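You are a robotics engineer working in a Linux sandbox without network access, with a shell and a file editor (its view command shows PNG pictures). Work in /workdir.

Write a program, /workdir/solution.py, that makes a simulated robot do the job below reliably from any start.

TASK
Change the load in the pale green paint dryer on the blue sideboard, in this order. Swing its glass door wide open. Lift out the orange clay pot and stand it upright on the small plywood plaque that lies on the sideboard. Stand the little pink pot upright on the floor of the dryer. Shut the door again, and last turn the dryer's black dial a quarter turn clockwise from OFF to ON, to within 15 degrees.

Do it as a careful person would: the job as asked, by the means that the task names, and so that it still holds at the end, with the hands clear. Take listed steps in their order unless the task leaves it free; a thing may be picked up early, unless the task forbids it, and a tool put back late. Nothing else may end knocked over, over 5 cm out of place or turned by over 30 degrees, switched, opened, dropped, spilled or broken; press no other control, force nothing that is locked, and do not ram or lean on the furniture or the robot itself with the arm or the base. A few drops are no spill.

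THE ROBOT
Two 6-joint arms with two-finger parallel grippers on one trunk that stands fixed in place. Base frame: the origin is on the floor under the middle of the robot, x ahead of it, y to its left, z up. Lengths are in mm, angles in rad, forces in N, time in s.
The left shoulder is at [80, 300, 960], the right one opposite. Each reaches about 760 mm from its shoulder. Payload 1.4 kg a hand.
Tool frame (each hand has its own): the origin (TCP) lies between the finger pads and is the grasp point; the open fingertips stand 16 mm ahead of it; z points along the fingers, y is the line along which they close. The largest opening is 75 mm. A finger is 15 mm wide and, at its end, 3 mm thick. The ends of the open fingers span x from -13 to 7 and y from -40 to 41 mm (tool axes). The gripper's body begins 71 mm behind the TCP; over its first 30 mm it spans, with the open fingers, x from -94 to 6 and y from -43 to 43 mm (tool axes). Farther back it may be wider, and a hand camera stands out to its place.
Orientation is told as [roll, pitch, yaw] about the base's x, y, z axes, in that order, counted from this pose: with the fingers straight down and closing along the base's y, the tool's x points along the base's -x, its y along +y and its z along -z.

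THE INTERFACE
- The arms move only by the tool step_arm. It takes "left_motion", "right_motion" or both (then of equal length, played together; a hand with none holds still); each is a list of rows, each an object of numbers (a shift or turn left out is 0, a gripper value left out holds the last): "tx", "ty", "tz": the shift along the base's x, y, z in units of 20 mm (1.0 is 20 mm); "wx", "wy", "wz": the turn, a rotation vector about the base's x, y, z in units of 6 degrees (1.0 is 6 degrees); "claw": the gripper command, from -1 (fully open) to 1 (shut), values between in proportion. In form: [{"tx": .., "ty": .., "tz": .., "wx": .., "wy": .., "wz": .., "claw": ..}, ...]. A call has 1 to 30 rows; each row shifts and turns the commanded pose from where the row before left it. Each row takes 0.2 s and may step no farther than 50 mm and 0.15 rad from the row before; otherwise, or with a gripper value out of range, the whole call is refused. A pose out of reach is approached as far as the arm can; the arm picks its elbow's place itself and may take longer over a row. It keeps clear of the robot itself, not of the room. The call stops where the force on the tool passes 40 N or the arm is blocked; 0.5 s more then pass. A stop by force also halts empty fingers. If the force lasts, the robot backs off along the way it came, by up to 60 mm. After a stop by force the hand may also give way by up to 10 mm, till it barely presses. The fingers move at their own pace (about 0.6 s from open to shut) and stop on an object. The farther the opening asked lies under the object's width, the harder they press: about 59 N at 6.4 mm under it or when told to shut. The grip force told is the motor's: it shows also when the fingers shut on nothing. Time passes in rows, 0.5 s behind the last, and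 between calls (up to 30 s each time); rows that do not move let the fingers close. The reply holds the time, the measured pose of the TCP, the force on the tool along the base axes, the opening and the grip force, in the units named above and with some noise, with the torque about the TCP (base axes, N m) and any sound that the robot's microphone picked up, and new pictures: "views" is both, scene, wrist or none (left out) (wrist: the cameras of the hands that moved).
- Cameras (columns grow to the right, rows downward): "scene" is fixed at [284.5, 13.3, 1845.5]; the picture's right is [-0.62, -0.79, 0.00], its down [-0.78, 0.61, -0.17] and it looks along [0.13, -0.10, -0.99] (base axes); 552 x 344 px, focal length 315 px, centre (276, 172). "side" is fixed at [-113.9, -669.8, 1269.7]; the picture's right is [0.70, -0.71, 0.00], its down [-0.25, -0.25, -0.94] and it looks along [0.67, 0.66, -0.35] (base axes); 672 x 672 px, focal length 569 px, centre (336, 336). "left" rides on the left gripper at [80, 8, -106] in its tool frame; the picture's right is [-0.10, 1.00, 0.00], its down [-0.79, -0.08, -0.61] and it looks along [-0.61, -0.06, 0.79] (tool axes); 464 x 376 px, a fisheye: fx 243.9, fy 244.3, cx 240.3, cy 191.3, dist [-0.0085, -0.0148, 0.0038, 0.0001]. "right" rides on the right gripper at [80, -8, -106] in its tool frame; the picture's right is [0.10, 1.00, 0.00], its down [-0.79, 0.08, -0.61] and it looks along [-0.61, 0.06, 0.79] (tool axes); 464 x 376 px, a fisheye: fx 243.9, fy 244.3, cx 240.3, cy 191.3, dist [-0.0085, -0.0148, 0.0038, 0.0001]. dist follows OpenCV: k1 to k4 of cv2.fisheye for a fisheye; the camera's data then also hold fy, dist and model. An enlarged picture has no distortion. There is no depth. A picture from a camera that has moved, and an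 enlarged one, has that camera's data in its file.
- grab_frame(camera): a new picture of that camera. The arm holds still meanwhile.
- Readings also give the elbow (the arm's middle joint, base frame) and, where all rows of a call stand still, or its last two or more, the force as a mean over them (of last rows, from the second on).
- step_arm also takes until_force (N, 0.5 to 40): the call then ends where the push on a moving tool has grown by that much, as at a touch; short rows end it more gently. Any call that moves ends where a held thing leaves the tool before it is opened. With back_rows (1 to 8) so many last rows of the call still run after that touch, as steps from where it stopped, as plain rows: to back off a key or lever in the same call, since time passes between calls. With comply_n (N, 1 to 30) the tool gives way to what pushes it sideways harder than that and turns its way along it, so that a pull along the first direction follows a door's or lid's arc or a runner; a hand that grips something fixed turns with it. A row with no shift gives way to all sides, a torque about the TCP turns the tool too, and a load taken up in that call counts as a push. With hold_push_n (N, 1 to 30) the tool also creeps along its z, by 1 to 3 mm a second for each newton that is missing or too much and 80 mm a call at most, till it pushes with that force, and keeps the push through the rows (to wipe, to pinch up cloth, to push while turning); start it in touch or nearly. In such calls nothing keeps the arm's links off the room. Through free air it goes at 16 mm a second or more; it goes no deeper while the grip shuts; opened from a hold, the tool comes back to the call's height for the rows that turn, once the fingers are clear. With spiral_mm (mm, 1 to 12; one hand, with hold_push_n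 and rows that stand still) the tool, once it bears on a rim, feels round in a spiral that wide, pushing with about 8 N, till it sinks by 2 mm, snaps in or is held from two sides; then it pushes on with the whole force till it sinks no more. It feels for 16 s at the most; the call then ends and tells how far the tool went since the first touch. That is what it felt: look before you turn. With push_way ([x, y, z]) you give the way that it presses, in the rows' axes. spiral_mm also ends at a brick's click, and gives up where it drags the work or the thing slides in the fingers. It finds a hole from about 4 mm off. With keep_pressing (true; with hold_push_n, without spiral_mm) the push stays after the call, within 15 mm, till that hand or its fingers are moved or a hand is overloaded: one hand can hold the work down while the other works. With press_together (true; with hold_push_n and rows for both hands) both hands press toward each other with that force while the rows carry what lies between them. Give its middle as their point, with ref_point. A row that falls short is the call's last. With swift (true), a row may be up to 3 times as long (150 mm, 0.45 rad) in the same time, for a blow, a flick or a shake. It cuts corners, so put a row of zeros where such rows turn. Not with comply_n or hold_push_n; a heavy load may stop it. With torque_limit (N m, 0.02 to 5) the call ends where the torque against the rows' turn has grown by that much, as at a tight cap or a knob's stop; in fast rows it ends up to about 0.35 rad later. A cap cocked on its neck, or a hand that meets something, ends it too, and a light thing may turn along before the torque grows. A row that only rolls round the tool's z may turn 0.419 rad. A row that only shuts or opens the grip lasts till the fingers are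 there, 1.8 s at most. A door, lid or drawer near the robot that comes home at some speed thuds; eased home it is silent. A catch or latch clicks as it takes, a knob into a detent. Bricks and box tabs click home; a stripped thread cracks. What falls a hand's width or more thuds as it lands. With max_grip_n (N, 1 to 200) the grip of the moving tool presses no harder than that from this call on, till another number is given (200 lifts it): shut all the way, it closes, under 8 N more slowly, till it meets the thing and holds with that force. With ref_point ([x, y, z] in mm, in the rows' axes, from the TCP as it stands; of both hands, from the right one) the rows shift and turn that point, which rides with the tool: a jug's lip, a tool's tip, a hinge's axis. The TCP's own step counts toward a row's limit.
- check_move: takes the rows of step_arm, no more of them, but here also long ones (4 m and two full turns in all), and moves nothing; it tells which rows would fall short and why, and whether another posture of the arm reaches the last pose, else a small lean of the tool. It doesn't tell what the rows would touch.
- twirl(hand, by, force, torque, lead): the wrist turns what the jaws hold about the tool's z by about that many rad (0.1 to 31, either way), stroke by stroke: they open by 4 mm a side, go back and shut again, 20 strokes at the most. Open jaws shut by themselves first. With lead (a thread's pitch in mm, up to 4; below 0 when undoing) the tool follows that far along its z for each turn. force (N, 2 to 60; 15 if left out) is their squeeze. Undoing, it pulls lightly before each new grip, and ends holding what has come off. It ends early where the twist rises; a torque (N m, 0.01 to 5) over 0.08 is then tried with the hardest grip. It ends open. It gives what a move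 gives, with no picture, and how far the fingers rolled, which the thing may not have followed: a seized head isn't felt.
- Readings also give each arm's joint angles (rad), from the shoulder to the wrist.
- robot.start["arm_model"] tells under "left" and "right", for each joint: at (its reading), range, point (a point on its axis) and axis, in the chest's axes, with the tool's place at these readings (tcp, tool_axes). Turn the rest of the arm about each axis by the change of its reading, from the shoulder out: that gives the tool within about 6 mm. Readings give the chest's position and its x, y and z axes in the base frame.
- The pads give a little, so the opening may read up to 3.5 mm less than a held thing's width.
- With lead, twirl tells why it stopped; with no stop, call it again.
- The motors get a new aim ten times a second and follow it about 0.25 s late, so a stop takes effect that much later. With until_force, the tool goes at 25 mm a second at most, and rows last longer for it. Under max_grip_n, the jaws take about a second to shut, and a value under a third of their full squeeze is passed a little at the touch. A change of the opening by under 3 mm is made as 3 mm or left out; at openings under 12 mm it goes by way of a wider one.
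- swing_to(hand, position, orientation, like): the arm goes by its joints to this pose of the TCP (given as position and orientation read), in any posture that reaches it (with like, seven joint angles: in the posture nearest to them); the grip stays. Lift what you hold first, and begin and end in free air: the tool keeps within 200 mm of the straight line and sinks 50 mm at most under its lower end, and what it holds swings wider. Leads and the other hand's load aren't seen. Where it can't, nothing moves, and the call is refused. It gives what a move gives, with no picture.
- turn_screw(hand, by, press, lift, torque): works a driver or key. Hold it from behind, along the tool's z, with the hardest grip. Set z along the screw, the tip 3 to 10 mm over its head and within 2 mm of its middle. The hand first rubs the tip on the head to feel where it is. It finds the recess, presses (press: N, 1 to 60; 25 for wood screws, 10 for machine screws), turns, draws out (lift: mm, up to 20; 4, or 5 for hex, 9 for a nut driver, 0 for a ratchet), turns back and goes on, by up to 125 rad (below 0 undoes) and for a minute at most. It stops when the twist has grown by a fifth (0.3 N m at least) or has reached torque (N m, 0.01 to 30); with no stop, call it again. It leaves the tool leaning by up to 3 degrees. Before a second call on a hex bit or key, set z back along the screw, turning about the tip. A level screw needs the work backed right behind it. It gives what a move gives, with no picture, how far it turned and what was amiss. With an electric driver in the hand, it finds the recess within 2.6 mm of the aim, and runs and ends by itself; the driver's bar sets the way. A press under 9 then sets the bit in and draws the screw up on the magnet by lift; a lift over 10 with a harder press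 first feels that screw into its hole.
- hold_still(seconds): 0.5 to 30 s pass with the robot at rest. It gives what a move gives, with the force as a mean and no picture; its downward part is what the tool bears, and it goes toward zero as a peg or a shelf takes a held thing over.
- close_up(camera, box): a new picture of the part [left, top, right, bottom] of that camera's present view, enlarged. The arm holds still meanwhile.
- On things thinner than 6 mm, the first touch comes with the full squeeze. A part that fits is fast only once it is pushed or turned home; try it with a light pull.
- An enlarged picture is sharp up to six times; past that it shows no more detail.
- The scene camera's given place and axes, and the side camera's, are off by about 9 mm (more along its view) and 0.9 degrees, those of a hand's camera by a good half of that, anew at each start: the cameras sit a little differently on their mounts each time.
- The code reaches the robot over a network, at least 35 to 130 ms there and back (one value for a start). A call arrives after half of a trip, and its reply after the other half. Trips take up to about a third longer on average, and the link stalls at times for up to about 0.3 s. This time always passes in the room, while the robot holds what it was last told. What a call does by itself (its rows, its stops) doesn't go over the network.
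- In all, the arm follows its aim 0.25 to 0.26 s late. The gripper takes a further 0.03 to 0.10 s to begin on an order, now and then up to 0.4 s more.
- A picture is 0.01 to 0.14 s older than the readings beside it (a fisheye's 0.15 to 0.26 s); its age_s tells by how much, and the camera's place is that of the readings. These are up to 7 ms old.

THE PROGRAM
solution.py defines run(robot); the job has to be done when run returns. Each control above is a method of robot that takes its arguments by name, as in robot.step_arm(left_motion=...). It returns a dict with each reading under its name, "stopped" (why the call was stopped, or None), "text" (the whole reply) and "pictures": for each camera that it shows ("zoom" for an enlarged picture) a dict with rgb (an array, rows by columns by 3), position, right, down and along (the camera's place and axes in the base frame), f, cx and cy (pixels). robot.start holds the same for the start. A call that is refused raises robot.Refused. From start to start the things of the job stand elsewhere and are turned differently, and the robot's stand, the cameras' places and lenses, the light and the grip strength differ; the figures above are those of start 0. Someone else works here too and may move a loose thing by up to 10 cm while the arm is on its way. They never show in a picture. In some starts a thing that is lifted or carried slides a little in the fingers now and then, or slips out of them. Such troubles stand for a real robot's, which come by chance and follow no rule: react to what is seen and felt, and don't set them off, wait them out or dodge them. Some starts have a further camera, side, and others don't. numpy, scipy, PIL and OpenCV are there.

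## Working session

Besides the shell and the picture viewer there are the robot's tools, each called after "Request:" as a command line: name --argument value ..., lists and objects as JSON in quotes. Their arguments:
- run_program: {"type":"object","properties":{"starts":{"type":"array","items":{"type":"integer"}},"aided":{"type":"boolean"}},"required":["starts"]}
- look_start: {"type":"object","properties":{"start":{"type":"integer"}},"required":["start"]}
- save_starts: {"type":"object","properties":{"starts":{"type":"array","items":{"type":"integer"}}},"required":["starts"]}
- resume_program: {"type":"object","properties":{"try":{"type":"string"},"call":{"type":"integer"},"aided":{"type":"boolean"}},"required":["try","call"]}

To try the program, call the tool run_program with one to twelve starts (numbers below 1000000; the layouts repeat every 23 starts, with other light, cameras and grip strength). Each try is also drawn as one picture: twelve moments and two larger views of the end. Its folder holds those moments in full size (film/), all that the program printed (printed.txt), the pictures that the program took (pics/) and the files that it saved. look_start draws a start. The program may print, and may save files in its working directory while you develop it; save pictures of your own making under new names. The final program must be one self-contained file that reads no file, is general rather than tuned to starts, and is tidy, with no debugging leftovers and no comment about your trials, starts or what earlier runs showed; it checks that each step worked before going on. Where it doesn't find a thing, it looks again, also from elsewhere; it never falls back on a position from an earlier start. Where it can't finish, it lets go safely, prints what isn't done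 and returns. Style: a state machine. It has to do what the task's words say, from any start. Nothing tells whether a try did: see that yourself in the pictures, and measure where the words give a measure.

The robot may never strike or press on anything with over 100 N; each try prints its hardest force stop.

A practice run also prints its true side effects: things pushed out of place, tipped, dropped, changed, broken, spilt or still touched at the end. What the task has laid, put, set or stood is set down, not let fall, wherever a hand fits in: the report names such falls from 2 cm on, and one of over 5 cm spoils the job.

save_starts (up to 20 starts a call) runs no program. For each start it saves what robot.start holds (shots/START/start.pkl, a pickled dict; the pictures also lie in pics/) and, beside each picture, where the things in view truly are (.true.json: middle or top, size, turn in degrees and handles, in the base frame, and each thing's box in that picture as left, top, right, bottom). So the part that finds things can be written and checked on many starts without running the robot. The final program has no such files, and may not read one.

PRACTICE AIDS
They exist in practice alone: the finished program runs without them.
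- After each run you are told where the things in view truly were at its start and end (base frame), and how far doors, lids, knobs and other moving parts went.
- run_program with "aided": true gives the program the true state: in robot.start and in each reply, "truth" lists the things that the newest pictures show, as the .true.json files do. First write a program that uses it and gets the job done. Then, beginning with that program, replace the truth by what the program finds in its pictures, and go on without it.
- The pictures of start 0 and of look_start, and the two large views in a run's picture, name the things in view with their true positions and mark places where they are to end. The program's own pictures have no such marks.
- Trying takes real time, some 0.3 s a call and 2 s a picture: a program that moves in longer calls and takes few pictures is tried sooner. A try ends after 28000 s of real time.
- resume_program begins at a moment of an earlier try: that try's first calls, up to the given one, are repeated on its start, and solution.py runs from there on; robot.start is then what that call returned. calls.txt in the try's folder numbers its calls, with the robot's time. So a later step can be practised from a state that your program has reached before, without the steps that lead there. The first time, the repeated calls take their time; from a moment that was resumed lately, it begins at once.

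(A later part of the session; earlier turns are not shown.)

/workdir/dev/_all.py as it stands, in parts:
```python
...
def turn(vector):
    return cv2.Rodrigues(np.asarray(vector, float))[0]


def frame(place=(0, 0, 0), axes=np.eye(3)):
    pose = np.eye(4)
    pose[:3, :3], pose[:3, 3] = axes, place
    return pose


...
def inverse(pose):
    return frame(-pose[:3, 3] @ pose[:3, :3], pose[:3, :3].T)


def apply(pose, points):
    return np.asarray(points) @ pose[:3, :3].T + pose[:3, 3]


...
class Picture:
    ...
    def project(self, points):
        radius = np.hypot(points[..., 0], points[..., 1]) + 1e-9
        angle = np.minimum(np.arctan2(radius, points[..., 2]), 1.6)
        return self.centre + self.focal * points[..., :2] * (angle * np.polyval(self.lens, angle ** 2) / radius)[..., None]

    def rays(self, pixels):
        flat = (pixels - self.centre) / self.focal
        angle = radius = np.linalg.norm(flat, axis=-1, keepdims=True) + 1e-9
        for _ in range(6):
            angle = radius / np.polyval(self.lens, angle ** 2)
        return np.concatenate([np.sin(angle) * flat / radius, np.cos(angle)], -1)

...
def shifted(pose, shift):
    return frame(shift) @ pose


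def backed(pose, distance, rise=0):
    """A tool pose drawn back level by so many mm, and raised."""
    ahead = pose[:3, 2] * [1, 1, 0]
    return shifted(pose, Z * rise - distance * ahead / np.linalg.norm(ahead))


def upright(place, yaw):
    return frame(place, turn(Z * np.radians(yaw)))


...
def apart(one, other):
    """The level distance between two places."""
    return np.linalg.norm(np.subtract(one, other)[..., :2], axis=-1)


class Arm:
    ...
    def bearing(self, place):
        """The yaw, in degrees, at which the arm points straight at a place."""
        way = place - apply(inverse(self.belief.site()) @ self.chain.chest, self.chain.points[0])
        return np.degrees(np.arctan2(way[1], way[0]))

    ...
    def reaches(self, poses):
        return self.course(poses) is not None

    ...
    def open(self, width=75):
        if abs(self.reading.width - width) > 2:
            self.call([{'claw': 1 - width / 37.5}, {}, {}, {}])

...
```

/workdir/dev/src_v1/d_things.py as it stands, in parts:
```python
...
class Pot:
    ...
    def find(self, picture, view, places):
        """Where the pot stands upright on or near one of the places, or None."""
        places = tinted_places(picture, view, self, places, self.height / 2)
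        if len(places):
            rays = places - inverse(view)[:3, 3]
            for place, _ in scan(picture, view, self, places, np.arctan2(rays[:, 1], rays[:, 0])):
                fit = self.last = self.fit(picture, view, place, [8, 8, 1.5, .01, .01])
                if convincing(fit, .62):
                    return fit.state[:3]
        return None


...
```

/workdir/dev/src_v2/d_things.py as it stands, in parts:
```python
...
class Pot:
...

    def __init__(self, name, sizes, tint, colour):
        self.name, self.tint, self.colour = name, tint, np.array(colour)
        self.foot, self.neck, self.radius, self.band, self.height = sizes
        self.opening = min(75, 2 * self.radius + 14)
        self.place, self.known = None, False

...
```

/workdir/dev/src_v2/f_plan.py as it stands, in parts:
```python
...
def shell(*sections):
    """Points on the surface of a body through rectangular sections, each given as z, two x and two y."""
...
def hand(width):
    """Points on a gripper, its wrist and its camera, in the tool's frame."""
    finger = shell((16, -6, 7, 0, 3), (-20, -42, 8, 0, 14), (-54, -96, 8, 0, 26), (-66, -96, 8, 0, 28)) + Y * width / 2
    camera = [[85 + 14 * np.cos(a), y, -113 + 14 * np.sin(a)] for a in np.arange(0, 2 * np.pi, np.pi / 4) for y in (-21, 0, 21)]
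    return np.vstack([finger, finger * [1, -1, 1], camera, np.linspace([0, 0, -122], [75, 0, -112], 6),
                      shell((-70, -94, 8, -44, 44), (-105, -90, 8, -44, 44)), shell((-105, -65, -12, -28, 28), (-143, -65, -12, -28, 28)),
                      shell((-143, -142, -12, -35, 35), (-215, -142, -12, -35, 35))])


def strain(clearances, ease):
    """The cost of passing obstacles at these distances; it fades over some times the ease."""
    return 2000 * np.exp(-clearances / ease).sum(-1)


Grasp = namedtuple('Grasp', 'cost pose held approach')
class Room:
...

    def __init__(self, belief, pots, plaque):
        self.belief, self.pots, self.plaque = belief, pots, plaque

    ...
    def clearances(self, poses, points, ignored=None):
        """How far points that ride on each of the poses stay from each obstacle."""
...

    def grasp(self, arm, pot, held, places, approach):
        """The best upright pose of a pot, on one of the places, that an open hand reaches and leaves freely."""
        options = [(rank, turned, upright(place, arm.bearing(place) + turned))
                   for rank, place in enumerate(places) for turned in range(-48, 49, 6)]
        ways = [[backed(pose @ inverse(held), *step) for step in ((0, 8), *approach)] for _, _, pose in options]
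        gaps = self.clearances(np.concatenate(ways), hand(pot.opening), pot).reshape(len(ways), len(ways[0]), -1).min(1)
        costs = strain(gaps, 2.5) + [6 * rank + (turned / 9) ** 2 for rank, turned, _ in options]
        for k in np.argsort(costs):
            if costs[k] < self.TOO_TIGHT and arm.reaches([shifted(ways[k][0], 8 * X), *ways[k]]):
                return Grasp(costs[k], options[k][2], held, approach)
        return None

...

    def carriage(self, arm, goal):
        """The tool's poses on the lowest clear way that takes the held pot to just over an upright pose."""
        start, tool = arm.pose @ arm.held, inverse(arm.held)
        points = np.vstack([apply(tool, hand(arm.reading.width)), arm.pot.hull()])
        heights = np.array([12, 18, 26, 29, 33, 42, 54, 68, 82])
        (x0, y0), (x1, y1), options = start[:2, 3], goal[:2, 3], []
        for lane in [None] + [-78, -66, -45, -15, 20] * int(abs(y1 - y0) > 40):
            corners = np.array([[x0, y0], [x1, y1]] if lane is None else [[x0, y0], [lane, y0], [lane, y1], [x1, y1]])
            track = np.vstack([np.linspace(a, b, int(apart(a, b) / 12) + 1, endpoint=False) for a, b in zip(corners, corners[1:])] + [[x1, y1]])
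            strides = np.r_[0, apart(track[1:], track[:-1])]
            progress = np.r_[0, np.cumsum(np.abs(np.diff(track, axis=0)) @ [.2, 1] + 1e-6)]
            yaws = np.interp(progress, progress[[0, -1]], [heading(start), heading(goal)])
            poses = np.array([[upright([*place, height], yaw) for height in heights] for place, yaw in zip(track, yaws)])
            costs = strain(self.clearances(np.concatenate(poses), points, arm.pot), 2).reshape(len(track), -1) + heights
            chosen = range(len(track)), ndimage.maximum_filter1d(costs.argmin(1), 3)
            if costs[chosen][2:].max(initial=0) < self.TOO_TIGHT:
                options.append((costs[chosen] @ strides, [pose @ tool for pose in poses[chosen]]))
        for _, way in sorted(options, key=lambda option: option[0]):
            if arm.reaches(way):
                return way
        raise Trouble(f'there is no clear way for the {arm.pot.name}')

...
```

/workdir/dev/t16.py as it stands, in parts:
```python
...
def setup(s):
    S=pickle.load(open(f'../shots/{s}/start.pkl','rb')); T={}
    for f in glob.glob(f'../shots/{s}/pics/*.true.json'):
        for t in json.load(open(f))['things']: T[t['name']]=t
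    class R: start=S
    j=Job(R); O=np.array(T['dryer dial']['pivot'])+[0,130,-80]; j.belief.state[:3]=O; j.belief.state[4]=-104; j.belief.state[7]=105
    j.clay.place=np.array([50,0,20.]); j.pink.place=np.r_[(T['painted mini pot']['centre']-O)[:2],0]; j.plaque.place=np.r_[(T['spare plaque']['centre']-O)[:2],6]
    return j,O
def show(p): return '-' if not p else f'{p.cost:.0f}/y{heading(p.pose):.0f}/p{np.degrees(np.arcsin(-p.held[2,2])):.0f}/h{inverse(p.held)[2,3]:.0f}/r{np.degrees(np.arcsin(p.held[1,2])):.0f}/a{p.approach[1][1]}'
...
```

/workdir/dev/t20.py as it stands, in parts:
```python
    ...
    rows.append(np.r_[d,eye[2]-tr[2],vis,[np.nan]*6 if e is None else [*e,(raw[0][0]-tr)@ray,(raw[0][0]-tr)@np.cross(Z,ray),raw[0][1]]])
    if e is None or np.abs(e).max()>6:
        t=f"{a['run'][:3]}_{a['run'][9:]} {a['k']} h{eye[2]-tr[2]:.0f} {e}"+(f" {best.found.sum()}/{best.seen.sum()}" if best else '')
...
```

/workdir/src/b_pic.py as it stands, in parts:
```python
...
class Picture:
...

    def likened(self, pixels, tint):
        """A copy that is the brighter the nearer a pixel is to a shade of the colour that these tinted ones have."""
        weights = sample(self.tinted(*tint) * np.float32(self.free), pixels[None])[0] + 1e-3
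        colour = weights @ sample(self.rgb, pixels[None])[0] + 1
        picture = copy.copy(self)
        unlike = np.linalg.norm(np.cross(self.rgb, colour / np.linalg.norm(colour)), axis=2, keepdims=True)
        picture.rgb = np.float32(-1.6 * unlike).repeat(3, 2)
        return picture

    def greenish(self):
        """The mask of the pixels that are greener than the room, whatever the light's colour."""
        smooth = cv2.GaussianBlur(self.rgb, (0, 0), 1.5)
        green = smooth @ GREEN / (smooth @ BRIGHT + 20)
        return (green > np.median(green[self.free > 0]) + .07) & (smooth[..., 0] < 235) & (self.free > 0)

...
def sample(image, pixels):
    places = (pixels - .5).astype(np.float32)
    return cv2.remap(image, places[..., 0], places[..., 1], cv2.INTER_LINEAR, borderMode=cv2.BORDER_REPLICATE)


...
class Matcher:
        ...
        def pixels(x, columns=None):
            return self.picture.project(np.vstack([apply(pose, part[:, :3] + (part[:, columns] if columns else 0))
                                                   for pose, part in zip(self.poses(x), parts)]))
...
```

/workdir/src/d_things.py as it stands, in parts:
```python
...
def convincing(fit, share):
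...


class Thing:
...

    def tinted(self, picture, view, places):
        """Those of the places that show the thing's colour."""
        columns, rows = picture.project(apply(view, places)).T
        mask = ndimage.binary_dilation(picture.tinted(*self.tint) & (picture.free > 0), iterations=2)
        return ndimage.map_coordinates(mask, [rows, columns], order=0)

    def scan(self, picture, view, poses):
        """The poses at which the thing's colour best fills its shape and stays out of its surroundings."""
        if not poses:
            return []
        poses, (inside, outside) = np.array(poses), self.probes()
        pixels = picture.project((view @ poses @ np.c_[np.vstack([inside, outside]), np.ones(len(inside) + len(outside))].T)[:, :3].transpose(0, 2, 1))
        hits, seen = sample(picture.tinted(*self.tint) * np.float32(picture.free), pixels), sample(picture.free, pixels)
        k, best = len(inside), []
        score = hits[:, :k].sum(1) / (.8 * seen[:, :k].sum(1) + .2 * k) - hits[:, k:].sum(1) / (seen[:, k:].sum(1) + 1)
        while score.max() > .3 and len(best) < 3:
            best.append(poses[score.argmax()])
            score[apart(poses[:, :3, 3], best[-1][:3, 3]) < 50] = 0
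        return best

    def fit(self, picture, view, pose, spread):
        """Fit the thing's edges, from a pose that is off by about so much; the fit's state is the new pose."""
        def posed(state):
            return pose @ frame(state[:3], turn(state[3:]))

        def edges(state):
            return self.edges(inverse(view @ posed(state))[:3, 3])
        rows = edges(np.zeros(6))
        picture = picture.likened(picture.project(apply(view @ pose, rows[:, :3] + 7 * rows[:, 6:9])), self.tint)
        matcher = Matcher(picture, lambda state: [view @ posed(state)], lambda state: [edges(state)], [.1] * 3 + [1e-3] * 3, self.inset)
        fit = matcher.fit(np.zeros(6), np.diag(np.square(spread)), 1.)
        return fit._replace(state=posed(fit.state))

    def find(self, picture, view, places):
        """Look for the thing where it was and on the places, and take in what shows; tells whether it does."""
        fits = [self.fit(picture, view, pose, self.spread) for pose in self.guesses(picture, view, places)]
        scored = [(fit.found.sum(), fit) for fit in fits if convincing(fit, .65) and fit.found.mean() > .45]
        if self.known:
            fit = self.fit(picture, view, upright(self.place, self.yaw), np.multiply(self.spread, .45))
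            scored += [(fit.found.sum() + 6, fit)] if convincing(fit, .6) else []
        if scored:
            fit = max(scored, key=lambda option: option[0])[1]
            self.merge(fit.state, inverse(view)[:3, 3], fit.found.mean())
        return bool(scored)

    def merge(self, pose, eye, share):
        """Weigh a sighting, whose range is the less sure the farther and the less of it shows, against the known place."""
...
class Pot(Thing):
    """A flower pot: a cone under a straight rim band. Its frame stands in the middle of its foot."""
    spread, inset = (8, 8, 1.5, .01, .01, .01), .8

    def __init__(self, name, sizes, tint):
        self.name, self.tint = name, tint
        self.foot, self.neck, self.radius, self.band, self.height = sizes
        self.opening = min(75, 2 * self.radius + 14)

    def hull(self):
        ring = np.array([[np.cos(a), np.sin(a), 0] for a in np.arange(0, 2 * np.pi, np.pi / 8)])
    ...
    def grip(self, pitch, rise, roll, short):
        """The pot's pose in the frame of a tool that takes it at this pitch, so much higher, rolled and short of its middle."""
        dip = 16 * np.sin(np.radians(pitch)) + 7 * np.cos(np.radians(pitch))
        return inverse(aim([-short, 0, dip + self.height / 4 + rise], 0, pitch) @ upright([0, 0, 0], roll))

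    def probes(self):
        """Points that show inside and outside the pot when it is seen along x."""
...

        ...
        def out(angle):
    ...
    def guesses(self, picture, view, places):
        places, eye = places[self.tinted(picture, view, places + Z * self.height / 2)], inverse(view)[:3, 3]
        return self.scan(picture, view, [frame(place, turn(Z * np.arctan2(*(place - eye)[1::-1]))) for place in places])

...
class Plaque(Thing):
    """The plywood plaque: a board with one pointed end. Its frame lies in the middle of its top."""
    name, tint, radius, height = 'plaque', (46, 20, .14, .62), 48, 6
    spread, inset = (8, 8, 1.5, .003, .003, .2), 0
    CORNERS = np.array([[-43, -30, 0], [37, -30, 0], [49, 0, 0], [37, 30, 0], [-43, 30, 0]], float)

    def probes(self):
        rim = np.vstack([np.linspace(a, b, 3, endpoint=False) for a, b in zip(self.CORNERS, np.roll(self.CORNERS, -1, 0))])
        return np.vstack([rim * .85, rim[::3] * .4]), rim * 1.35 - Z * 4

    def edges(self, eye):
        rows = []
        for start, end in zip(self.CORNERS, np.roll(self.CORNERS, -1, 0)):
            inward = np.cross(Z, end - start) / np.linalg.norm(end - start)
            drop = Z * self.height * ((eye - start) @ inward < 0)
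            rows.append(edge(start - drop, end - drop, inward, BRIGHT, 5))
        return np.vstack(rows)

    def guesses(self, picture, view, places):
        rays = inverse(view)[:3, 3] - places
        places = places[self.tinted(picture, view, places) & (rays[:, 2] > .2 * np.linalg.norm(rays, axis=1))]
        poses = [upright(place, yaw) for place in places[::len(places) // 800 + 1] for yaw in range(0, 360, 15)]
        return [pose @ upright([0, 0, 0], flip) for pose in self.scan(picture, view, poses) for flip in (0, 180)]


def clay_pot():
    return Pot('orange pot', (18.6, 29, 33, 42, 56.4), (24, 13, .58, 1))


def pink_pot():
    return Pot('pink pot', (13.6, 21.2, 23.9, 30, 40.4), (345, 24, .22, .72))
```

View /workdir/dev/pink_new.png

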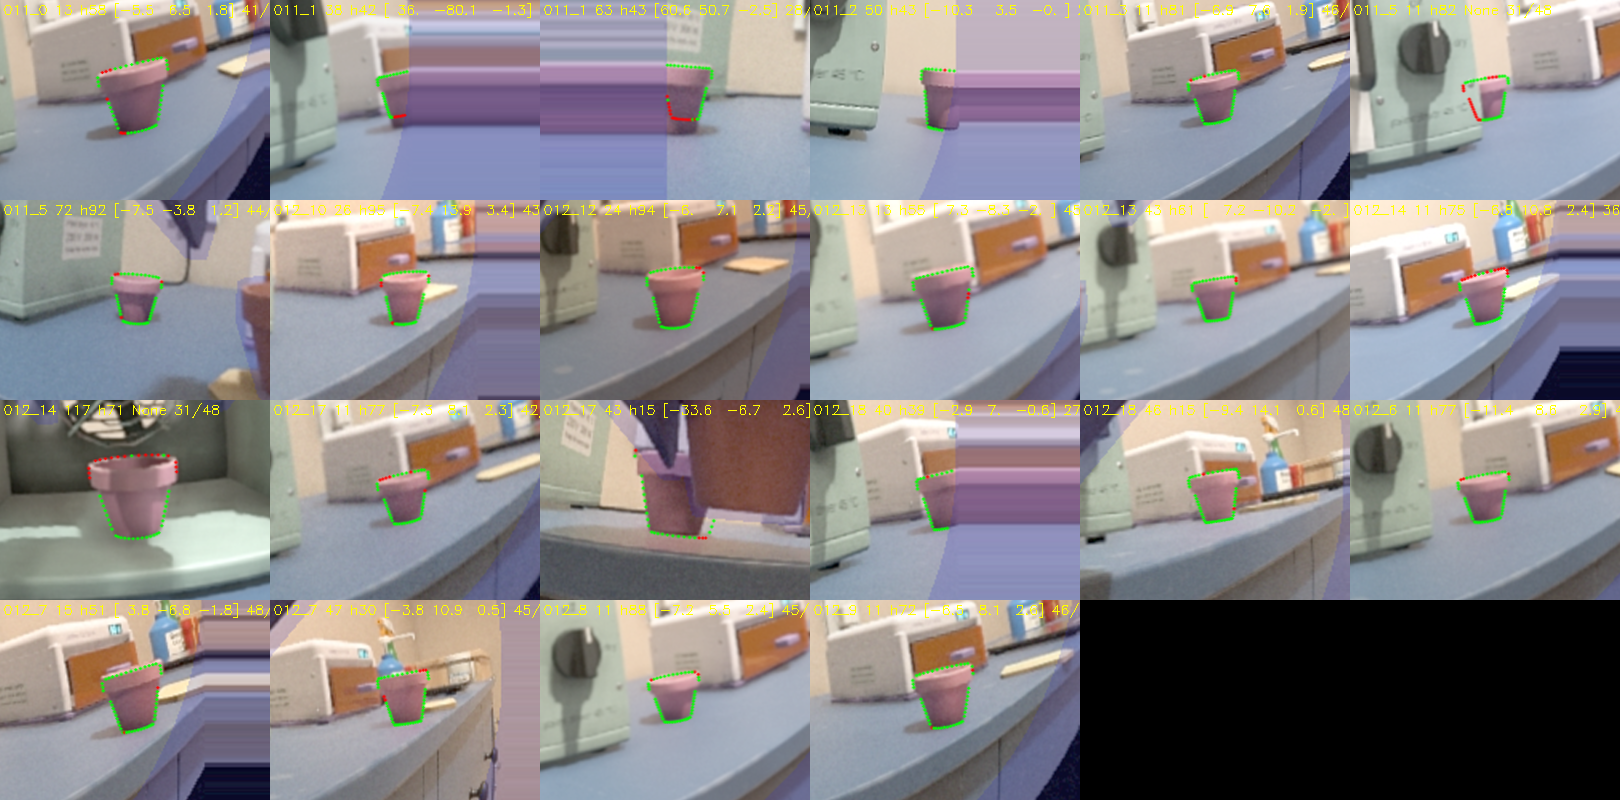

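View /workdir/dev/clay_new.png

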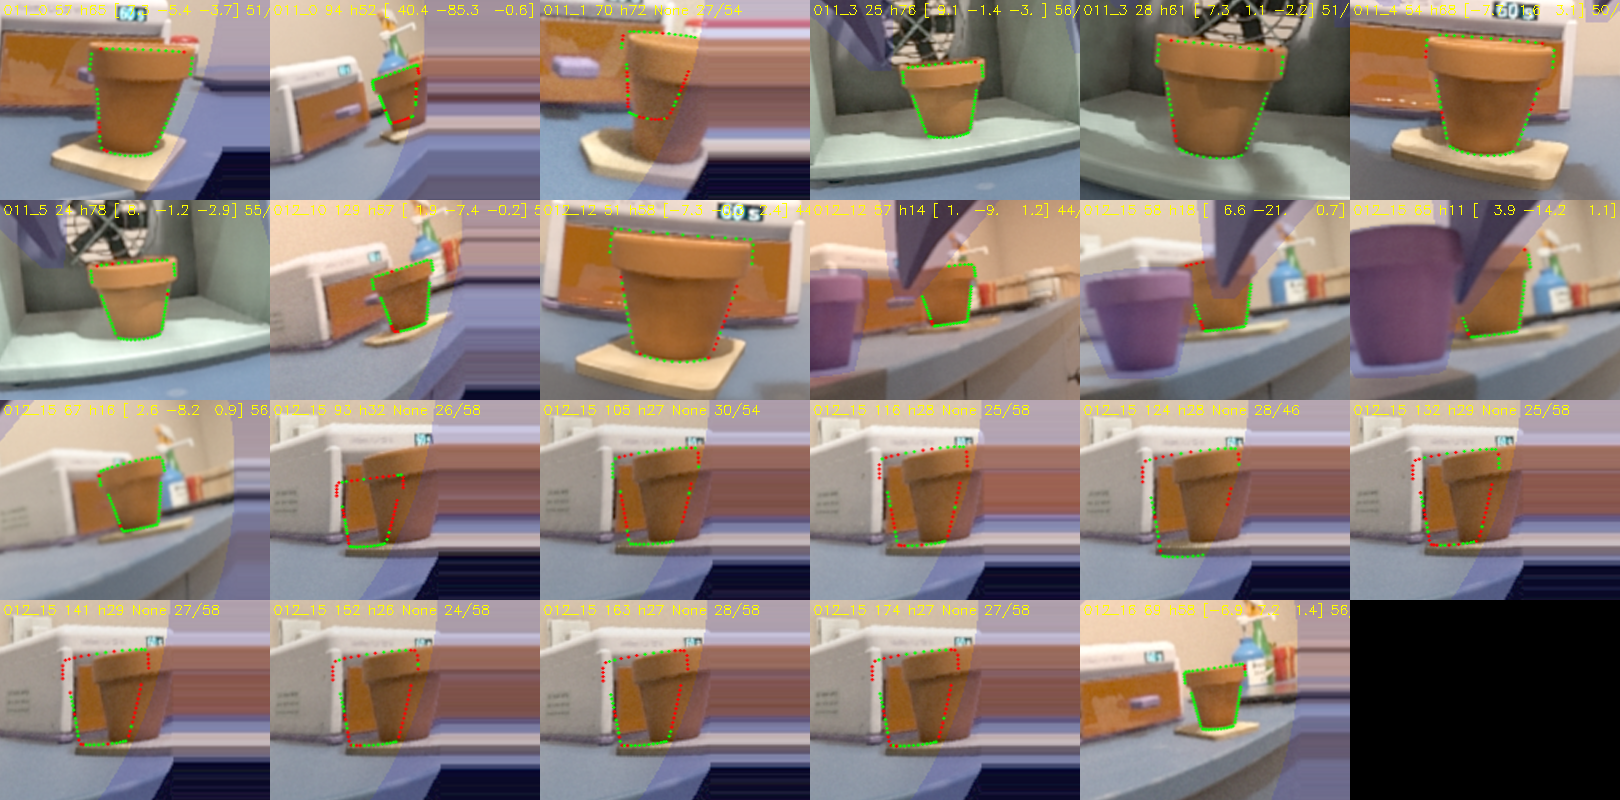

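```bash
cd /workdir; python - <<'EOF'
p='/workdir/src/b_pic.py'; s=open(p).read()
a=s.index("    def likened"); b=s.index("    def greenish")
s=s[:a]+'''    def likened(self, pixels, tint, colour):
        """A grey copy that is bright where a colour is strong and near to a shade of these tinted pixels."""
        weights = sample(self.tinted(*tint) * np.float32(self.free), pixels[None])[0] + 1e-3
        shade = weights @ sample(self.rgb, pixels[None])[0] + 1
        unlike = np.linalg.norm(np.cross(self.rgb, shade / np.linalg.norm(shade)), axis=2)
        picture = copy.copy(self)
        picture.rgb = np.float32(.6 * self.rgb @ colour - unlike)[..., None].repeat(3, 2)
        return picture

'''+s[b:]
open(p,'w').write(s)
p='/workdir/src/d_things.py'; s=open(p).read()
s=s.replace("rows[:, 6:9])), self.tint)","rows[:, 6:9])), self.tint, self.colour)")
s=s.replace("def __init__(self, name, sizes, tint):\n        self.name, self.tint = name, tint","def __init__(self, name, sizes, tint, colour):\n        self.name, self.tint, self.colour = name, tint, colour")
s=s.replace("(24, 13, .58, 1))","(24, 13, .58, 1), (.9, -1.1, -.1))").replace("(345, 24, .22, .72))","(345, 24, .22, .72), (1, -1.4, .4))")
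s=s.replace("name, tint, radius, height = 'plaque', (46, 20, .14, .62), 48, 6","name, tint, colour, radius, height = 'plaque', (46, 20, .14, .62), (.7, .3, -.8), 48, 6")
s=s.replace("(8, 8, 1.5, .01, .01, .01), .8","(8, 8, 1.1, .01, .01, .01), .72").replace(".2), 0",".2), .2")
open(p,'w').write(s)
EOF
cd dev; python -c "import lib"; for w in pink clay plaque; do (python t20.py $w known '01[12]_*' > o1.txt 2>&1 &  python t20.py $w new '01[12]_*' > o2.txt 2>&1; wait; cat o1.txt o2.txt); done
```

```text
pink known 298 missed 0 >5: 2 >10: 0 mean [-0.4  0.1  0.1] std [1.2 1.2 0.6]
   d 0 150 share 0.75 5 range mean/rms [0.8 1. ] lat rms 0.3
   d 150 200 share 0.5 2 range mean/rms [2.7 2.7] lat rms 1.0
   d 150 200 share 0.75 55 range mean/rms [0.6 1.2] lat rms 0.5
   d 200 260 share 0 2 range mean/rms [-0.2  0.8] lat rms 0.7
   d 200 260 share 0.5 9 range mean/rms [0.4 1.8] lat rms 0.5
   d 200 260 share 0.75 95 range mean/rms [-0.3  1.3] lat rms 0.6
   d 260 420 share 0 3 range mean/rms [-0.8  2.5] lat rms 0.3
   d 260 420 share 0.5 12 range mean/rms [-1.4  2.5] lat rms 0.7
   d 260 420 share 0.75 115 range mean/rms [-1.7  3.1] lat rms 0.5
pink new 298 missed 4 >5: 44 >10: 5 mean [-0.2  0.6  0.1] std [5.8 3.6 0.8]
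clay known 181 missed 0 >5: 0 >10: 0 mean [-0.  -0.1 -0. ] std [1.3 1.1 0.5]
   d 150 200 share 0.5 6 range mean/rms [0.9 1.3] lat rms 0.7
   d 150 200 share 0.75 31 range mean/rms [0.9 1.3] lat rms 0.4
   d 200 260 share 0 3 range mean/rms [-0.7  1.2] lat rms 0.8
   d 200 260 share 0.5 10 range mean/rms [0.1 1. ] lat rms 0.6
   d 200 260 share 0.75 61 range mean/rms [0.1 1.4] lat rms 0.5
   d 260 420 share 0 17 range mean/rms [0.2 0.7] lat rms 1.6
   d 260 420 share 0.5 6 range mean/rms [-0.7  2.4] lat rms 2.7
   d 260 420 share 0.75 47 range mean/rms [-0.2  1.8] lat rms 1.1
clay new 181 missed 14 >5: 12 >10: 4 mean [-0.1 -0.1  0. ] std [2.5 4.1 0.8]
plaque known 91 missed 0 >5: 0 >10: 0 mean [-0.2 -0.3  0.5] std [1.2 1.1 0.6]
   d 0 150 share 0.5 5 range mean/rms [0.9 2.1] lat rms 1.9
   d 0 150 share 0.75 16 range mean/rms [0.  0.7] lat rms 1.4
   d 150 200 share 0.5 7 range mean/rms [-0.6  0.9] lat rms 0.7
   d 150 200 share 0.75 25 range mean/rms [-0.5  1.3] lat rms 1.1
   d 200 260 share 0 2 range mean/rms [2.9 3.1] lat rms 2.5
   d 200 260 share 0.5 9 range mean/rms [1.4 2.6] lat rms 1.0
   d 200 260 share 0.75 1 range mean/rms [-2.7  2.7] lat rms 0.8
   d 260 420 share 0 3 range mean/rms [1.3 1.7] lat rms 1.4
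   d 260 420 share 0.5 4 range mean/rms [2.6 2.7] lat rms 0.9
   d 260 420 share 0.75 19 range mean/rms [-0.7  1.5] lat rms 0.7
plaque new 91 missed 37 >5: 1 >10: 0 mean [-1.4  0.3  1.2] std [1.2 1.  0.7]
```

```bash
cd /workdir/dev; sed -i 's/if e is None or np.abs(e).max()>6:/if (e is None and mode!="moved") or (e is not None and np.abs(e).max()>(6 if mode!="moved" else 8)):/' t20.py; (python t20.py pink moved '01[12]_*' > o1.txt 2>&1 &  python t20.py plaque moved '01[12]_*' > o2.txt 2>&1; python t20.py clay moved '01[12]_*' >> o2.txt 2>&1; wait; cat o1.txt o2.txt); python -c "
import cv2,numpy as np
ims=[cv2.imread(f'{w}_moved.png') for w in ('pink','clay','plaque')]
W=max(i.shape[1] for i in ims); cv2.imwrite('moved.png',np.vstack([np.pad(i[:600],((0,0),(0,W-i.shape[1]),(0,0))) for i in ims]))"
```

```text
pink moved 298 missed 4 >5: 47 >10: 13 mean [-0.1  0.7  0.1] std [6.2 4.2 0.8]
plaque moved 91 missed 32 >5: 6 >10: 5 mean [-0.6 -0.9  1.1] std [8.  4.8 0.7]
clay moved 181 missed 14 >5: 22 >10: 9 mean [ 0.1 -0.2  0. ] std [3.3 5.  0.8]
```

View /workdir/dev/moved.png

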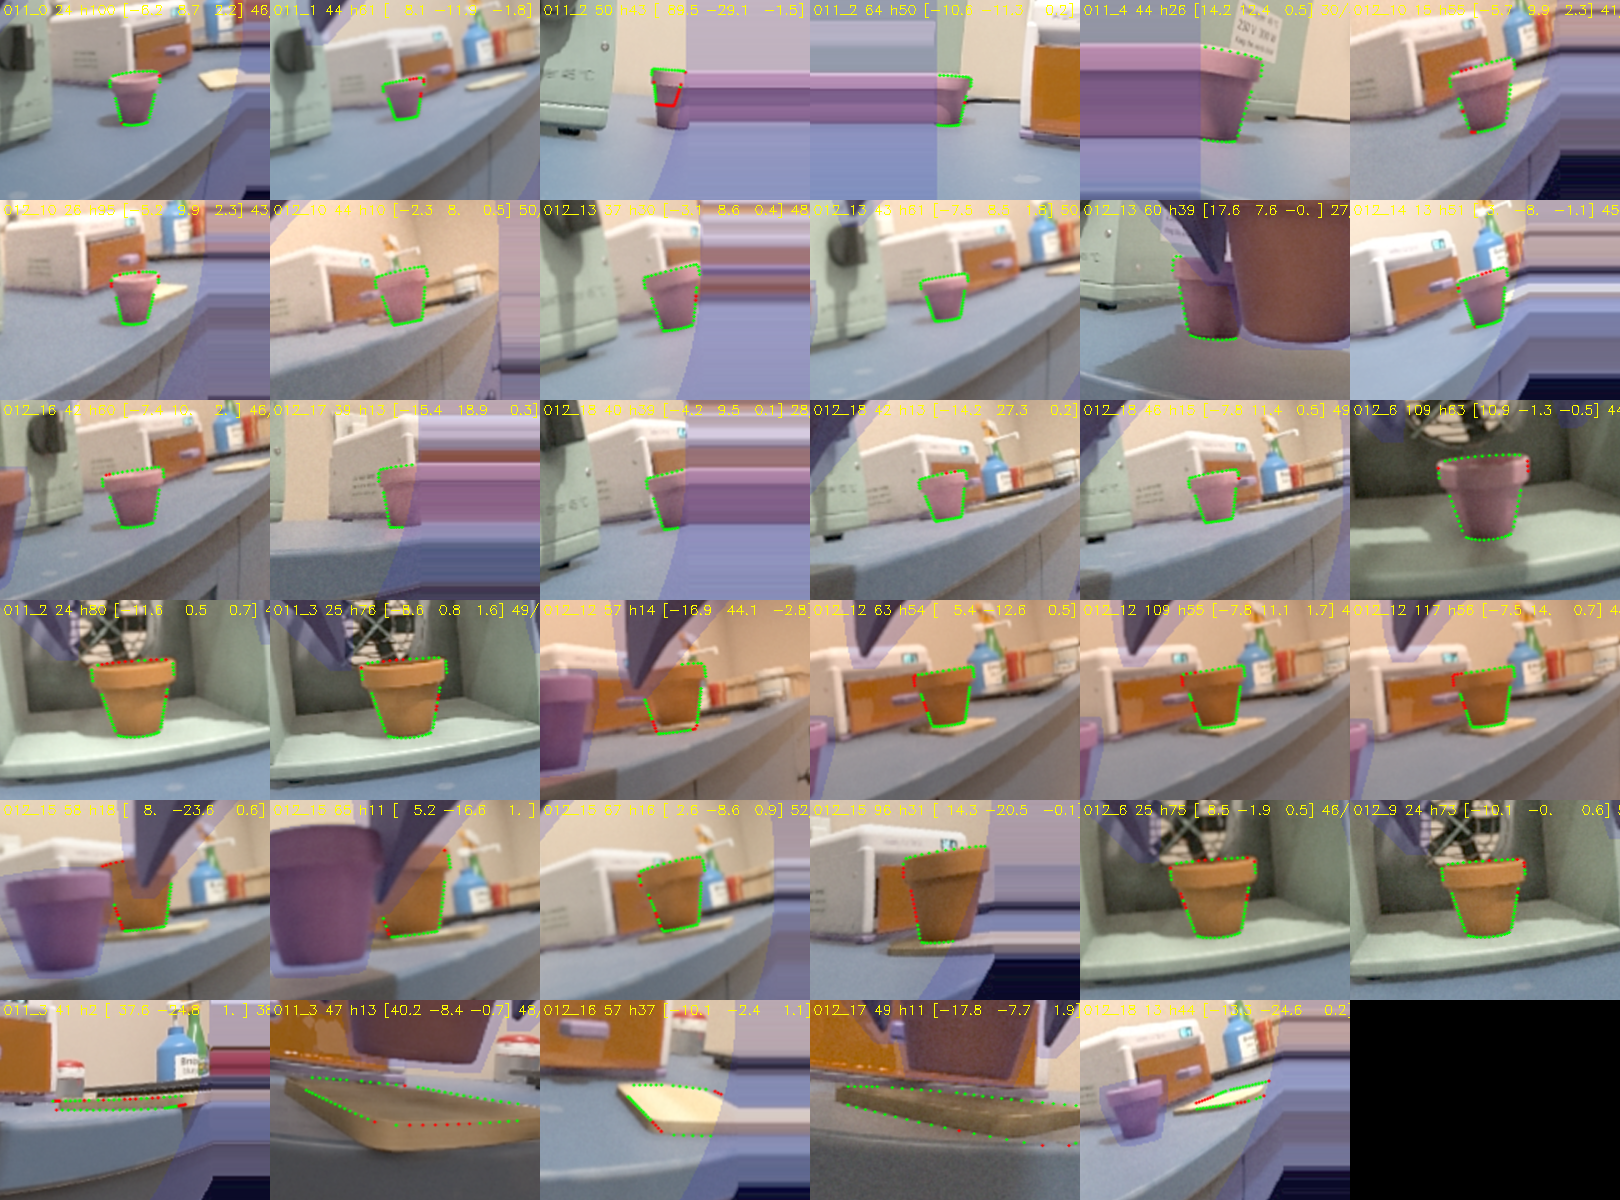

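```bash
cd /workdir; python - <<'EOF'
p='/workdir/src/d_things.py'; s=open(p).read()
s=s.replace('''        fits = [self.fit(picture, view, pose, self.spread) for pose in self.guesses(picture, view, places)]
        scored = [(fit.found.sum(), fit) for fit in fits if convincing(fit, .65) and fit.found.mean() > .45]
        if self.known:
''','''        eye = inverse(view)[:3, 3]
        places = places[self.faces(eye, places) & self.tinted(picture, view, places)]
        fits = [self.fit(picture, view, pose, self.spread) for pose in self.guesses(picture, view, places)]
        scored = [(fit.found.sum(), fit) for fit in fits if convincing(fit, .65) and fit.found.mean() > .45]
        if self.known and self.faces(eye, self.place):
''')
s=s.replace("self.merge(fit.state, inverse(view)[:3, 3], fit.found.mean())","self.merge(fit.state, eye, fit.found.mean())")
s=s.replace('''    def tinted(self, picture, view, places):
        """Those of the places that show the thing's colour."""
        columns, rows = picture.project(apply(view, places)).T
''','''    def faces(self, eye, places):
        """Which of the places an eye looks down on steeply enough to make the thing out."""
        return (eye - places)[..., 2] > self.least_slope * apart(eye, places)

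    def tinted(self, picture, view, places):
        """At which of the places the thing's colour shows."""
        columns, rows = picture.project(apply(view, places + self.probes()[0].mean(0))).T
''')
s=s.replace('''        places, eye = places[self.tinted(picture, view, places + Z * self.height / 2)], inverse(view)[:3, 3]
        return self.scan(picture, view, [frame(place, turn(Z * np.arctan2(*(place - eye)[1::-1]))) for place in places])''',
'''        rays = places - inverse(view)[:3, 3]
        return self.scan(picture, view, [frame(place, turn(Z * np.arctan2(y, x))) for place, (x, y, _) in zip(places, rays)])''')
s=s.replace('''        rays = inverse(view)[:3, 3] - places
        places = places[self.tinted(picture, view, places) & (rays[:, 2] > .2 * np.linalg.norm(rays, axis=1))]
''','')
s=s.replace("spread, inset = (8, 8, 1.1, .01, .01, .01), .72","spread, inset, least_slope = (8, 8, 1.1, .01, .01, .01), .72, -.1")
s=s.replace("spread, inset = (8, 8, 1.5, .003, .003, .2), .2","spread, inset, least_slope = (8, 8, 1.5, .003, .003, .2), .2, .18")
s=s.replace('''        poses, (inside, outside) = np.array(poses), self.probes()
        pixels = picture.project((view @ poses @ np.c_[np.vstack([inside, outside]), np.ones(len(inside) + len(outside))].T)[:, :3].transpose(0, 2, 1))
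''','''        poses, (inside, outside) = np.array(poses), self.probes()
        views = view @ poses
        pixels = picture.project(np.vstack([inside, outside]) @ views[:, :3, :3].transpose(0, 2, 1) + views[:, None, :3, 3])
''')
s=s.replace("dip + self.height / 4 + rise], 0, pitch)","dip + rise * self.height], 0, pitch)")
s=s.replace('''that takes it at this pitch, so much higher, rolled and short of its middle."""''','''whose fingers end at this share of its height, short of its middle."""''')
open(p,'w').write(s)

p='/workdir/src/f_plan.py'; s=open(p).read()
s=s.replace("shell((-70, -94, 8, -44, 44), (-105, -90, 8, -44, 44)), shell((-105, -65, -12, -28, 28), (-143, -65, -12, -28, 28)),\n                      shell((-143, -142, -12, -35, 35), (-215, -142, -12, -35, 35))])",
"shell((-70, -94, 8, -44, 44), (-85, -94, 8, -44, 44)), shell((-85, -92, 8, -22, 22), (-105, -90, 8, -22, 22)),\n                      shell((-85, -65, -12, -28, 28), (-143, -65, -12, -28, 28)), shell((-143, -142, -12, -35, 35), (-215, -142, -12, -35, 35))])")
a=s.index("    LEVEL = "); b=s.index("    def __init__(self, belief, pots")
s=s[:a]+'''    # Ways from a grasp outward: how far back and how far up.
    LEVEL = (0, 0), (22, 4), (45, 12), (62, 30), (78, 55)
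    STEEP = (0, 0), (12, 16), (30, 34), (48, 48), (68, 62)
    DEEP = (0, 0), (25, 0), (55, 2), (90, 12), (120, 45)
    # Kinds of grasp: extra cost, way in, pitches, and the rise, roll and shortfall of the grip.
    GRASPS = [(0, LEVEL, (27, 30, 33, 37, 42, 49), .25, 0, 0), (80, LEVEL, (24, 27, 30, 33, 37, 42, 49), .4, 0, 0),
              (80, STEEP, (32, 37, 42, 49, 57, 67), .25, 0, 0), (130, STEEP, (32, 37, 42, 49, 57), .42, 9, 0),
              (130, STEEP, (32, 37, 42, 49, 57), .42, -9, 0), (190, STEEP, (32, 37, 42, 49, 57), .42, 16, 0),
              (190, STEEP, (32, 37, 42, 49, 57), .42, -16, 0), (200, DEEP, (22, 24, 27, 30), .45, 0, 7),
              (250, DEEP, (18, 20, 22), .6, 0, 9), (300, DEEP, (14, 16), .72, 0, 11)]
    TOO_TIGHT = 400

'''+s[b:]
a=s.index("    def grasp(self"); b=s.index("    def carriage")
s=s[:a]+'''    def grasp(self, arm, pot, held, places, approach, limit=TOO_TIGHT):
        """The best upright pose of a pot, on one of the places, that an open hand reaches and leaves freely."""
        options = [(rank, turned, upright(place, arm.bearing(place) + turned))
                   for rank, place in enumerate(places) for turned in range(-48, 49, 6)]
        ways = [[backed(pose @ inverse(held), *step) for step in ((0, 4), *approach)] for _, _, pose in options]
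        gaps = self.clearances(np.concatenate(ways), hand(pot.opening), pot).reshape(len(ways), len(ways[0]), -1).min(1)
        costs = strain(gaps, 2.5) + [6 * rank + (turned / 9) ** 2 for rank, turned, _ in options]
        for k in np.argsort(costs):
            if costs[k] < limit and arm.reaches([shifted(ways[k][0], 8 * X + 4 * Z), *ways[k]]):
                return Grasp(costs[k], options[k][2], held, approach)
        return None

    def transfer(self, arm, pot, places, limit=TOO_TIGHT):
        """The best grasp of a pot that lets the arm set it on one of the places, or None."""
        options = []
        for extra, approach, pitches, *grip in self.GRASPS:
            if any(option.cost < 2.2 * extra for option in options):
                break
            for pitch in pitches:
                take = self.grasp(arm, pot, pot.grip(pitch, *grip), [pot.place], approach, limit)
                put = take and self.grasp(arm, pot, take.held, places, self.LEVEL)
                if put:
                    options.append(take._replace(cost=take.cost + put.cost + extra + ((pitch - 38) / 4) ** 2))
        return min(options, key=lambda option: option.cost, default=None)

'''+s[b:]
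open(p,'w').write(s)
EOF
cat > dev/t21.py <<'EOF'
from t16 import *
for s in map(int,sys.argv[1:]):
    j,O=setup(s); r=j.room; print(s,O)
    for x in (35,55,70,85,100,115,130):
        row=[]
        for y in (-55,-47,-25,5,40,57,65):
            j.clay.place=np.array([x,y,20.]); ps=[(r.transfer(a,j.clay,j.STAGE[:2],1500),a.side[0]) for a in (j.left,j.right)]
            p=min(ps,key=lambda p:p[0].cost if p[0] else 1e9); row.append(f'{p[1]}{show(p[0])[:-3].replace("/r0",""):20}')
        print(x,*row,flush=True)
EOF
cd dev; python -c "import lib"; python t16.py; (timeout 500 python t21.py 0 > o1.txt 2>&1 & timeout 500 python t21.py 1 > o2.txt 2>&1; wait; cat o1.txt o2.txt)
```

```text
0 [640.   0.] [ -32. -244.] [ -56. -412.] 87/y1/p27/h28/r0/a4 - 87/y-1/p27/h28/r0/a4 16/y28/p37/h29/r0/a4 | 130/y6/p30/h24/r0/a4 - 71/y6/p37/h25/r0/a4 123/y-31/p30/h24/r0/a4 6s
1 [590. 100.] [  -7. -275.] [ -41. -464.] 221/y11/p24/h35/r0/a4 - 83/y-1/p27/h28/r0/a4 17/y33/p37/h29/r0/a4 | 176/y13/p27/h30/r0/a4 191/y-24/p27/h30/r0/a4 71/y13/p37/h25/r0/a4 119/y-25/p30/h24/r0/a4 6s
2 [640. 100.] [  75. -242.] [ -48. -502.] - - 83/y0/p27/h28/r0/a4 16/y30/p37/h29/r0/a4 | - - 78/y32/p37/h25/r0/a4 119/y-23/p30/h24/r0/a4 6s
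5 [640.  50.] [  91. -231.] [ -32. -379.] 328/y5/p22/h38/r0/a0 - 84/y-4/p27/h28/r0/a4 16/y26/p37/h29/r0/a4 | - - 160/y16/p37/h32/r7/a16 120/y-27/p30/h24/r0/a4 4s
11 [590. 100.] [  25. -217.] [ -63. -333.] 221/y11/p24/h35/r0/a4 83/y-1/p27/h28/r0/a4 83/y-1/p27/h28/r0/a4 17/y33/p37/h29/r0/a4 | - - 348/y24/p37/h32/r13/a16 119/y-25/p30/h24/r0/a4 3s
12 [590.  50.] [ -64. -198.] [ -28. -425.] 91/y1/p27/h28/r0/a4 - 86/y1/p27/h28/r0/a4 16/y29/p37/h29/r0/a4 | 126/y18/p30/h24/r0/a4 128/y-26/p30/h24/r0/a4 71/y18/p37/h25/r0/a4 123/y-30/p30/h24/r0/a4 3s
20 [640. 100.] [ -72. -130.] [ -54. -294.] - 165/y0/p24/h35/r0/a4 83/y0/p27/h28/r0/a4 20/y24/p42/h30/r0/a4 | - 120/y-33/p30/h24/r0/a4 71/y28/p37/h25/r0/a4 119/y-23/p30/h24/r0/a4 8s
0 [640.   0. 800.]
35 l                     l905/y-29/p22/h38     l223/y-22/p24/h35     r41/y2/p30/h28        r305/y29/p24/h38      r571/y42/p22/h38      r1758/y49/p18/h45    
55 l                     l1184/y-29/p18/h45    l383/y-15/p22/h38     l93/y-1/p27/h28       r450/y28/p22/h38      r917/y35/p22/h38      l                    
70 l                     l                     l453/y-21/p22/h38     l447/y-6/p22/h38      r499/y22/p22/h38      r1521/y35/p18/h45     l                    
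85 l                     l                     l936/y-20/p18/h45     l448/y-6/p22/h38      r949/y21/p18/h45      l                     l                    
100 l                     l                     l1674/y-14/p14/h51    l1019/y-11/p18/h45    l                     l                     l                    
115 l                     l                     l                     l                     l                     l                     l                    
130 l                     l                     l                     l                     l                     l                     l                    
1 [590. 100. 800.]
35 l                     l897/y-30/p22/h38     l219/y-22/p24/h35     l37/y-1/p30/h28       r306/y26/p24/h38      r568/y45/p22/h38      l                    
55 l                     l1139/y-29/p18/h45    l382/y-15/p22/h38     l85/y-0/p27/h28       r448/y31/p22/h38      r1096/y38/p18/h45     l                    
70 l                     l                     l453/y-21/p22/h38     l445/y-0/p22/h38      l525/y21/p22/h38      l1468/y35/p18/h45     l                    
85 l                     l                     l525/y-14/p22/h38     l445/y-6/p22/h38      l928/y15/p22/h38      l                     l                    
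100 l                     l                     l1072/y-14/p18/h45    l934/y-5/p18/h45      l1602/y10/p18/h45     l                     l                    
115 l                     l                     l                     l1679/y1/p14/h51      l                     l                     l                    
130 l                     l                     l                     l                     l                     l                     l                    
```

```bash
cd /workdir; ls runs/012_start9 runs/012_start9/film | head -50; ls dev; grep -v miss runs/012_start9/notes.txt | head -50
```

```text
runs/012_start9:
calls.txt
film
film.png
log.pkl
looks.pkl
notes.txt
pics
printed.txt
solution.py

runs/012_start9/film:
00_0s.png
01_8s.png
02_22s.png
03_27s.png
04_39s.png
05_44s.png
06_62s.png
07_68s.png
08_79s.png
09_86s.png
10_97s.png
11_97s.png
_all.py
a.png
allr.pkl
allr2.pkl
b.png
ba.py
ba2.py
clay.png
clay_known.png
clay_moved.png
clay_new.png
collect6.py
data.py
fit.py
gather.py
geo.py
kin.py
lay.py
lib.py
looks.pkl
m0.png
m1.png
mk.sh
mont.py
moved.png
o1.txt
o2.txt
par.pkl
pink.png
pink_known.png
pink_moved.png
pink_new.png
plaque.png
plaque_known.png
plaque_moved.png
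plaque_new.png
rep.py
src_v1
src_v2
t1.py
t10.py
t11.py
t12.py
t13.py
t14.py
t15.py
t16.py
t17.py
t18.py
t19.py
t2.py
t20.py
t21.py
t3.py
t4.py
t5.py
t6.py
t7.py
t8.py
t9.py
v1.py
v2.py
v3.py
v4.py
v5.py
x1.py
x2.py
[0 0s] == survey
[4 9s] == open_door
[7 15s] look right True 302 330 [-134.4 -312.5  192.2] w 75.0 F [-4.4 -0.8 -1.5] door -0.0 0.0
[7 15s]    sight pink pot 0 [ -68.  -260.6    0.9] true [ -67. -261.    0.] err [-1.   0.4  0.9]
[7 15s]    sight plaque 0 [ -62.2 -456.     6.5] true [ -61.2 -456.     6. ] err [-1.  -0.1  0.5]
[11 24s] look left True 281 312 [-131.8  -59.4  117.7] w 45.0 F [-2.3  2.6  0.8] door -0.0 0.0
[13 27s] look left True 228 254 [-81.3 -71.1  96.4] w 45.0 F [-3.3  1.5  2.1] door -0.0 0.0
[15 32s] close 9.9
[20 47s] look left True 234 304 [-218.9  232.6   98.8] w 44.7 F [ 0.8 -1.4 -1.3] door 104.2 103.5
[20 47s] == unload
[24 57s] look left True 235 290 [-120.4   10.4  106.3] w 74.7 F [-0.1 -0.3  1.9] door 104.2 103.5
[24 57s]    sight orange pot 0 [48.1  0.1 20.3] true [50.  0. 20.] err [-1.9  0.1  0.3]
[24 57s] take right orange pot [48.1  0.1 20.3] 177/y5/p27/h28/r0/a4
[27 69s] look right True 157 208 [-27.8 -10.4 102.3] w 75.0 F [-5.4 -5.6 -0.2] door 104.2 103.5
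[27 69s]    sight orange pot 20 None true [ 71. -51.  20.] err None
[27 69s]    sight orange pot 130 [ 71.7 -50.6  19.8] true [ 71. -51.  20.] err [ 0.7  0.4 -0.2]
[27 69s] == unload
[27 69s] TROUBLE the orange pot cannot be reached
[27 69s] == let_go
[27 69s] == unload
[29 74s] look right True 289 359 [-198.3  -90.6  150.9] w 75.0 F [3.3 3.1 0.2] door 104.0 103.5
[29 74s]    sight orange pot 0 [ 73.2 -49.4  19.3] true [ 71. -51.  20.] err [ 2.2  1.6 -0.7]
[29 74s] TROUBLE the orange pot cannot be reached
[29 74s] == let_go
[29 74s] == unload
[30 76s] look right True 290 358 [-198.2  -90.8  150.5] w 75.0 F [3.2 3.9 0.9] door 103.9 103.5
[30 76s]    sight orange pot 0 [ 73.  -49.6  19.2] true [ 71. -51.  20.] err [ 2.   1.4 -0.8]
[30 76s] TROUBLE the orange pot cannot be reached
[30 76s] == let_go
[30 76s] == unload
[31 78s] look right True 296 357 [-198.2  -90.9  150.3] w 75.0 F [ 2.8  3.5 -0.1] door 103.8 103.5
[31 78s]    sight orange pot 0 [ 73.  -49.2  19.2] true [ 71. -51.  20.] err [ 2.   1.8 -0.8]
[31 78s] TROUBLE the orange pot cannot be reached
[31 78s] == let_go
[31 78s] == unload
[32 81s] look right True 287 357 [-198.1  -91.   150.3] w 75.0 F [3.1 2.9 0.6] door 103.7 103.5
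[32 81s]    sight orange pot 0 [ 73.1 -49.4  19.2] true [ 71. -51.  20.] err [ 2.1  1.6 -0.8]
[32 81s] TROUBLE the orange pot cannot be reached
[32 81s] == let_go
[32 81s] == unload
[33 83s] look right True 293 356 [-198.3  -91.   150.1] w 75.0 F [3.  3.3 0.2] door 103.6 103.5
[33 83s]    sight orange pot 0 [ 72.7 -49.5  19.4] true [ 71. -51.  20.] err [ 1.7  1.5 -0.6]
[33 83s] TROUBLE the orange pot cannot be reached
[33 83s] == let_go
[33 83s] == unload
[34 86s] look right True 293 356 [-198.3  -91.1  150.1] w 75.0 F [2.3 3.  0.6] door 103.6 103.5
[34 86s]    sight orange pot 0 [ 72.9 -49.4  19.3] true [ 71. -51.  20.] err [ 1.9  1.6 -0.7]
[34 86s] TROUBLE the orange pot cannot be reached
[34 86s] == let_go
[34 86s] == unload
```

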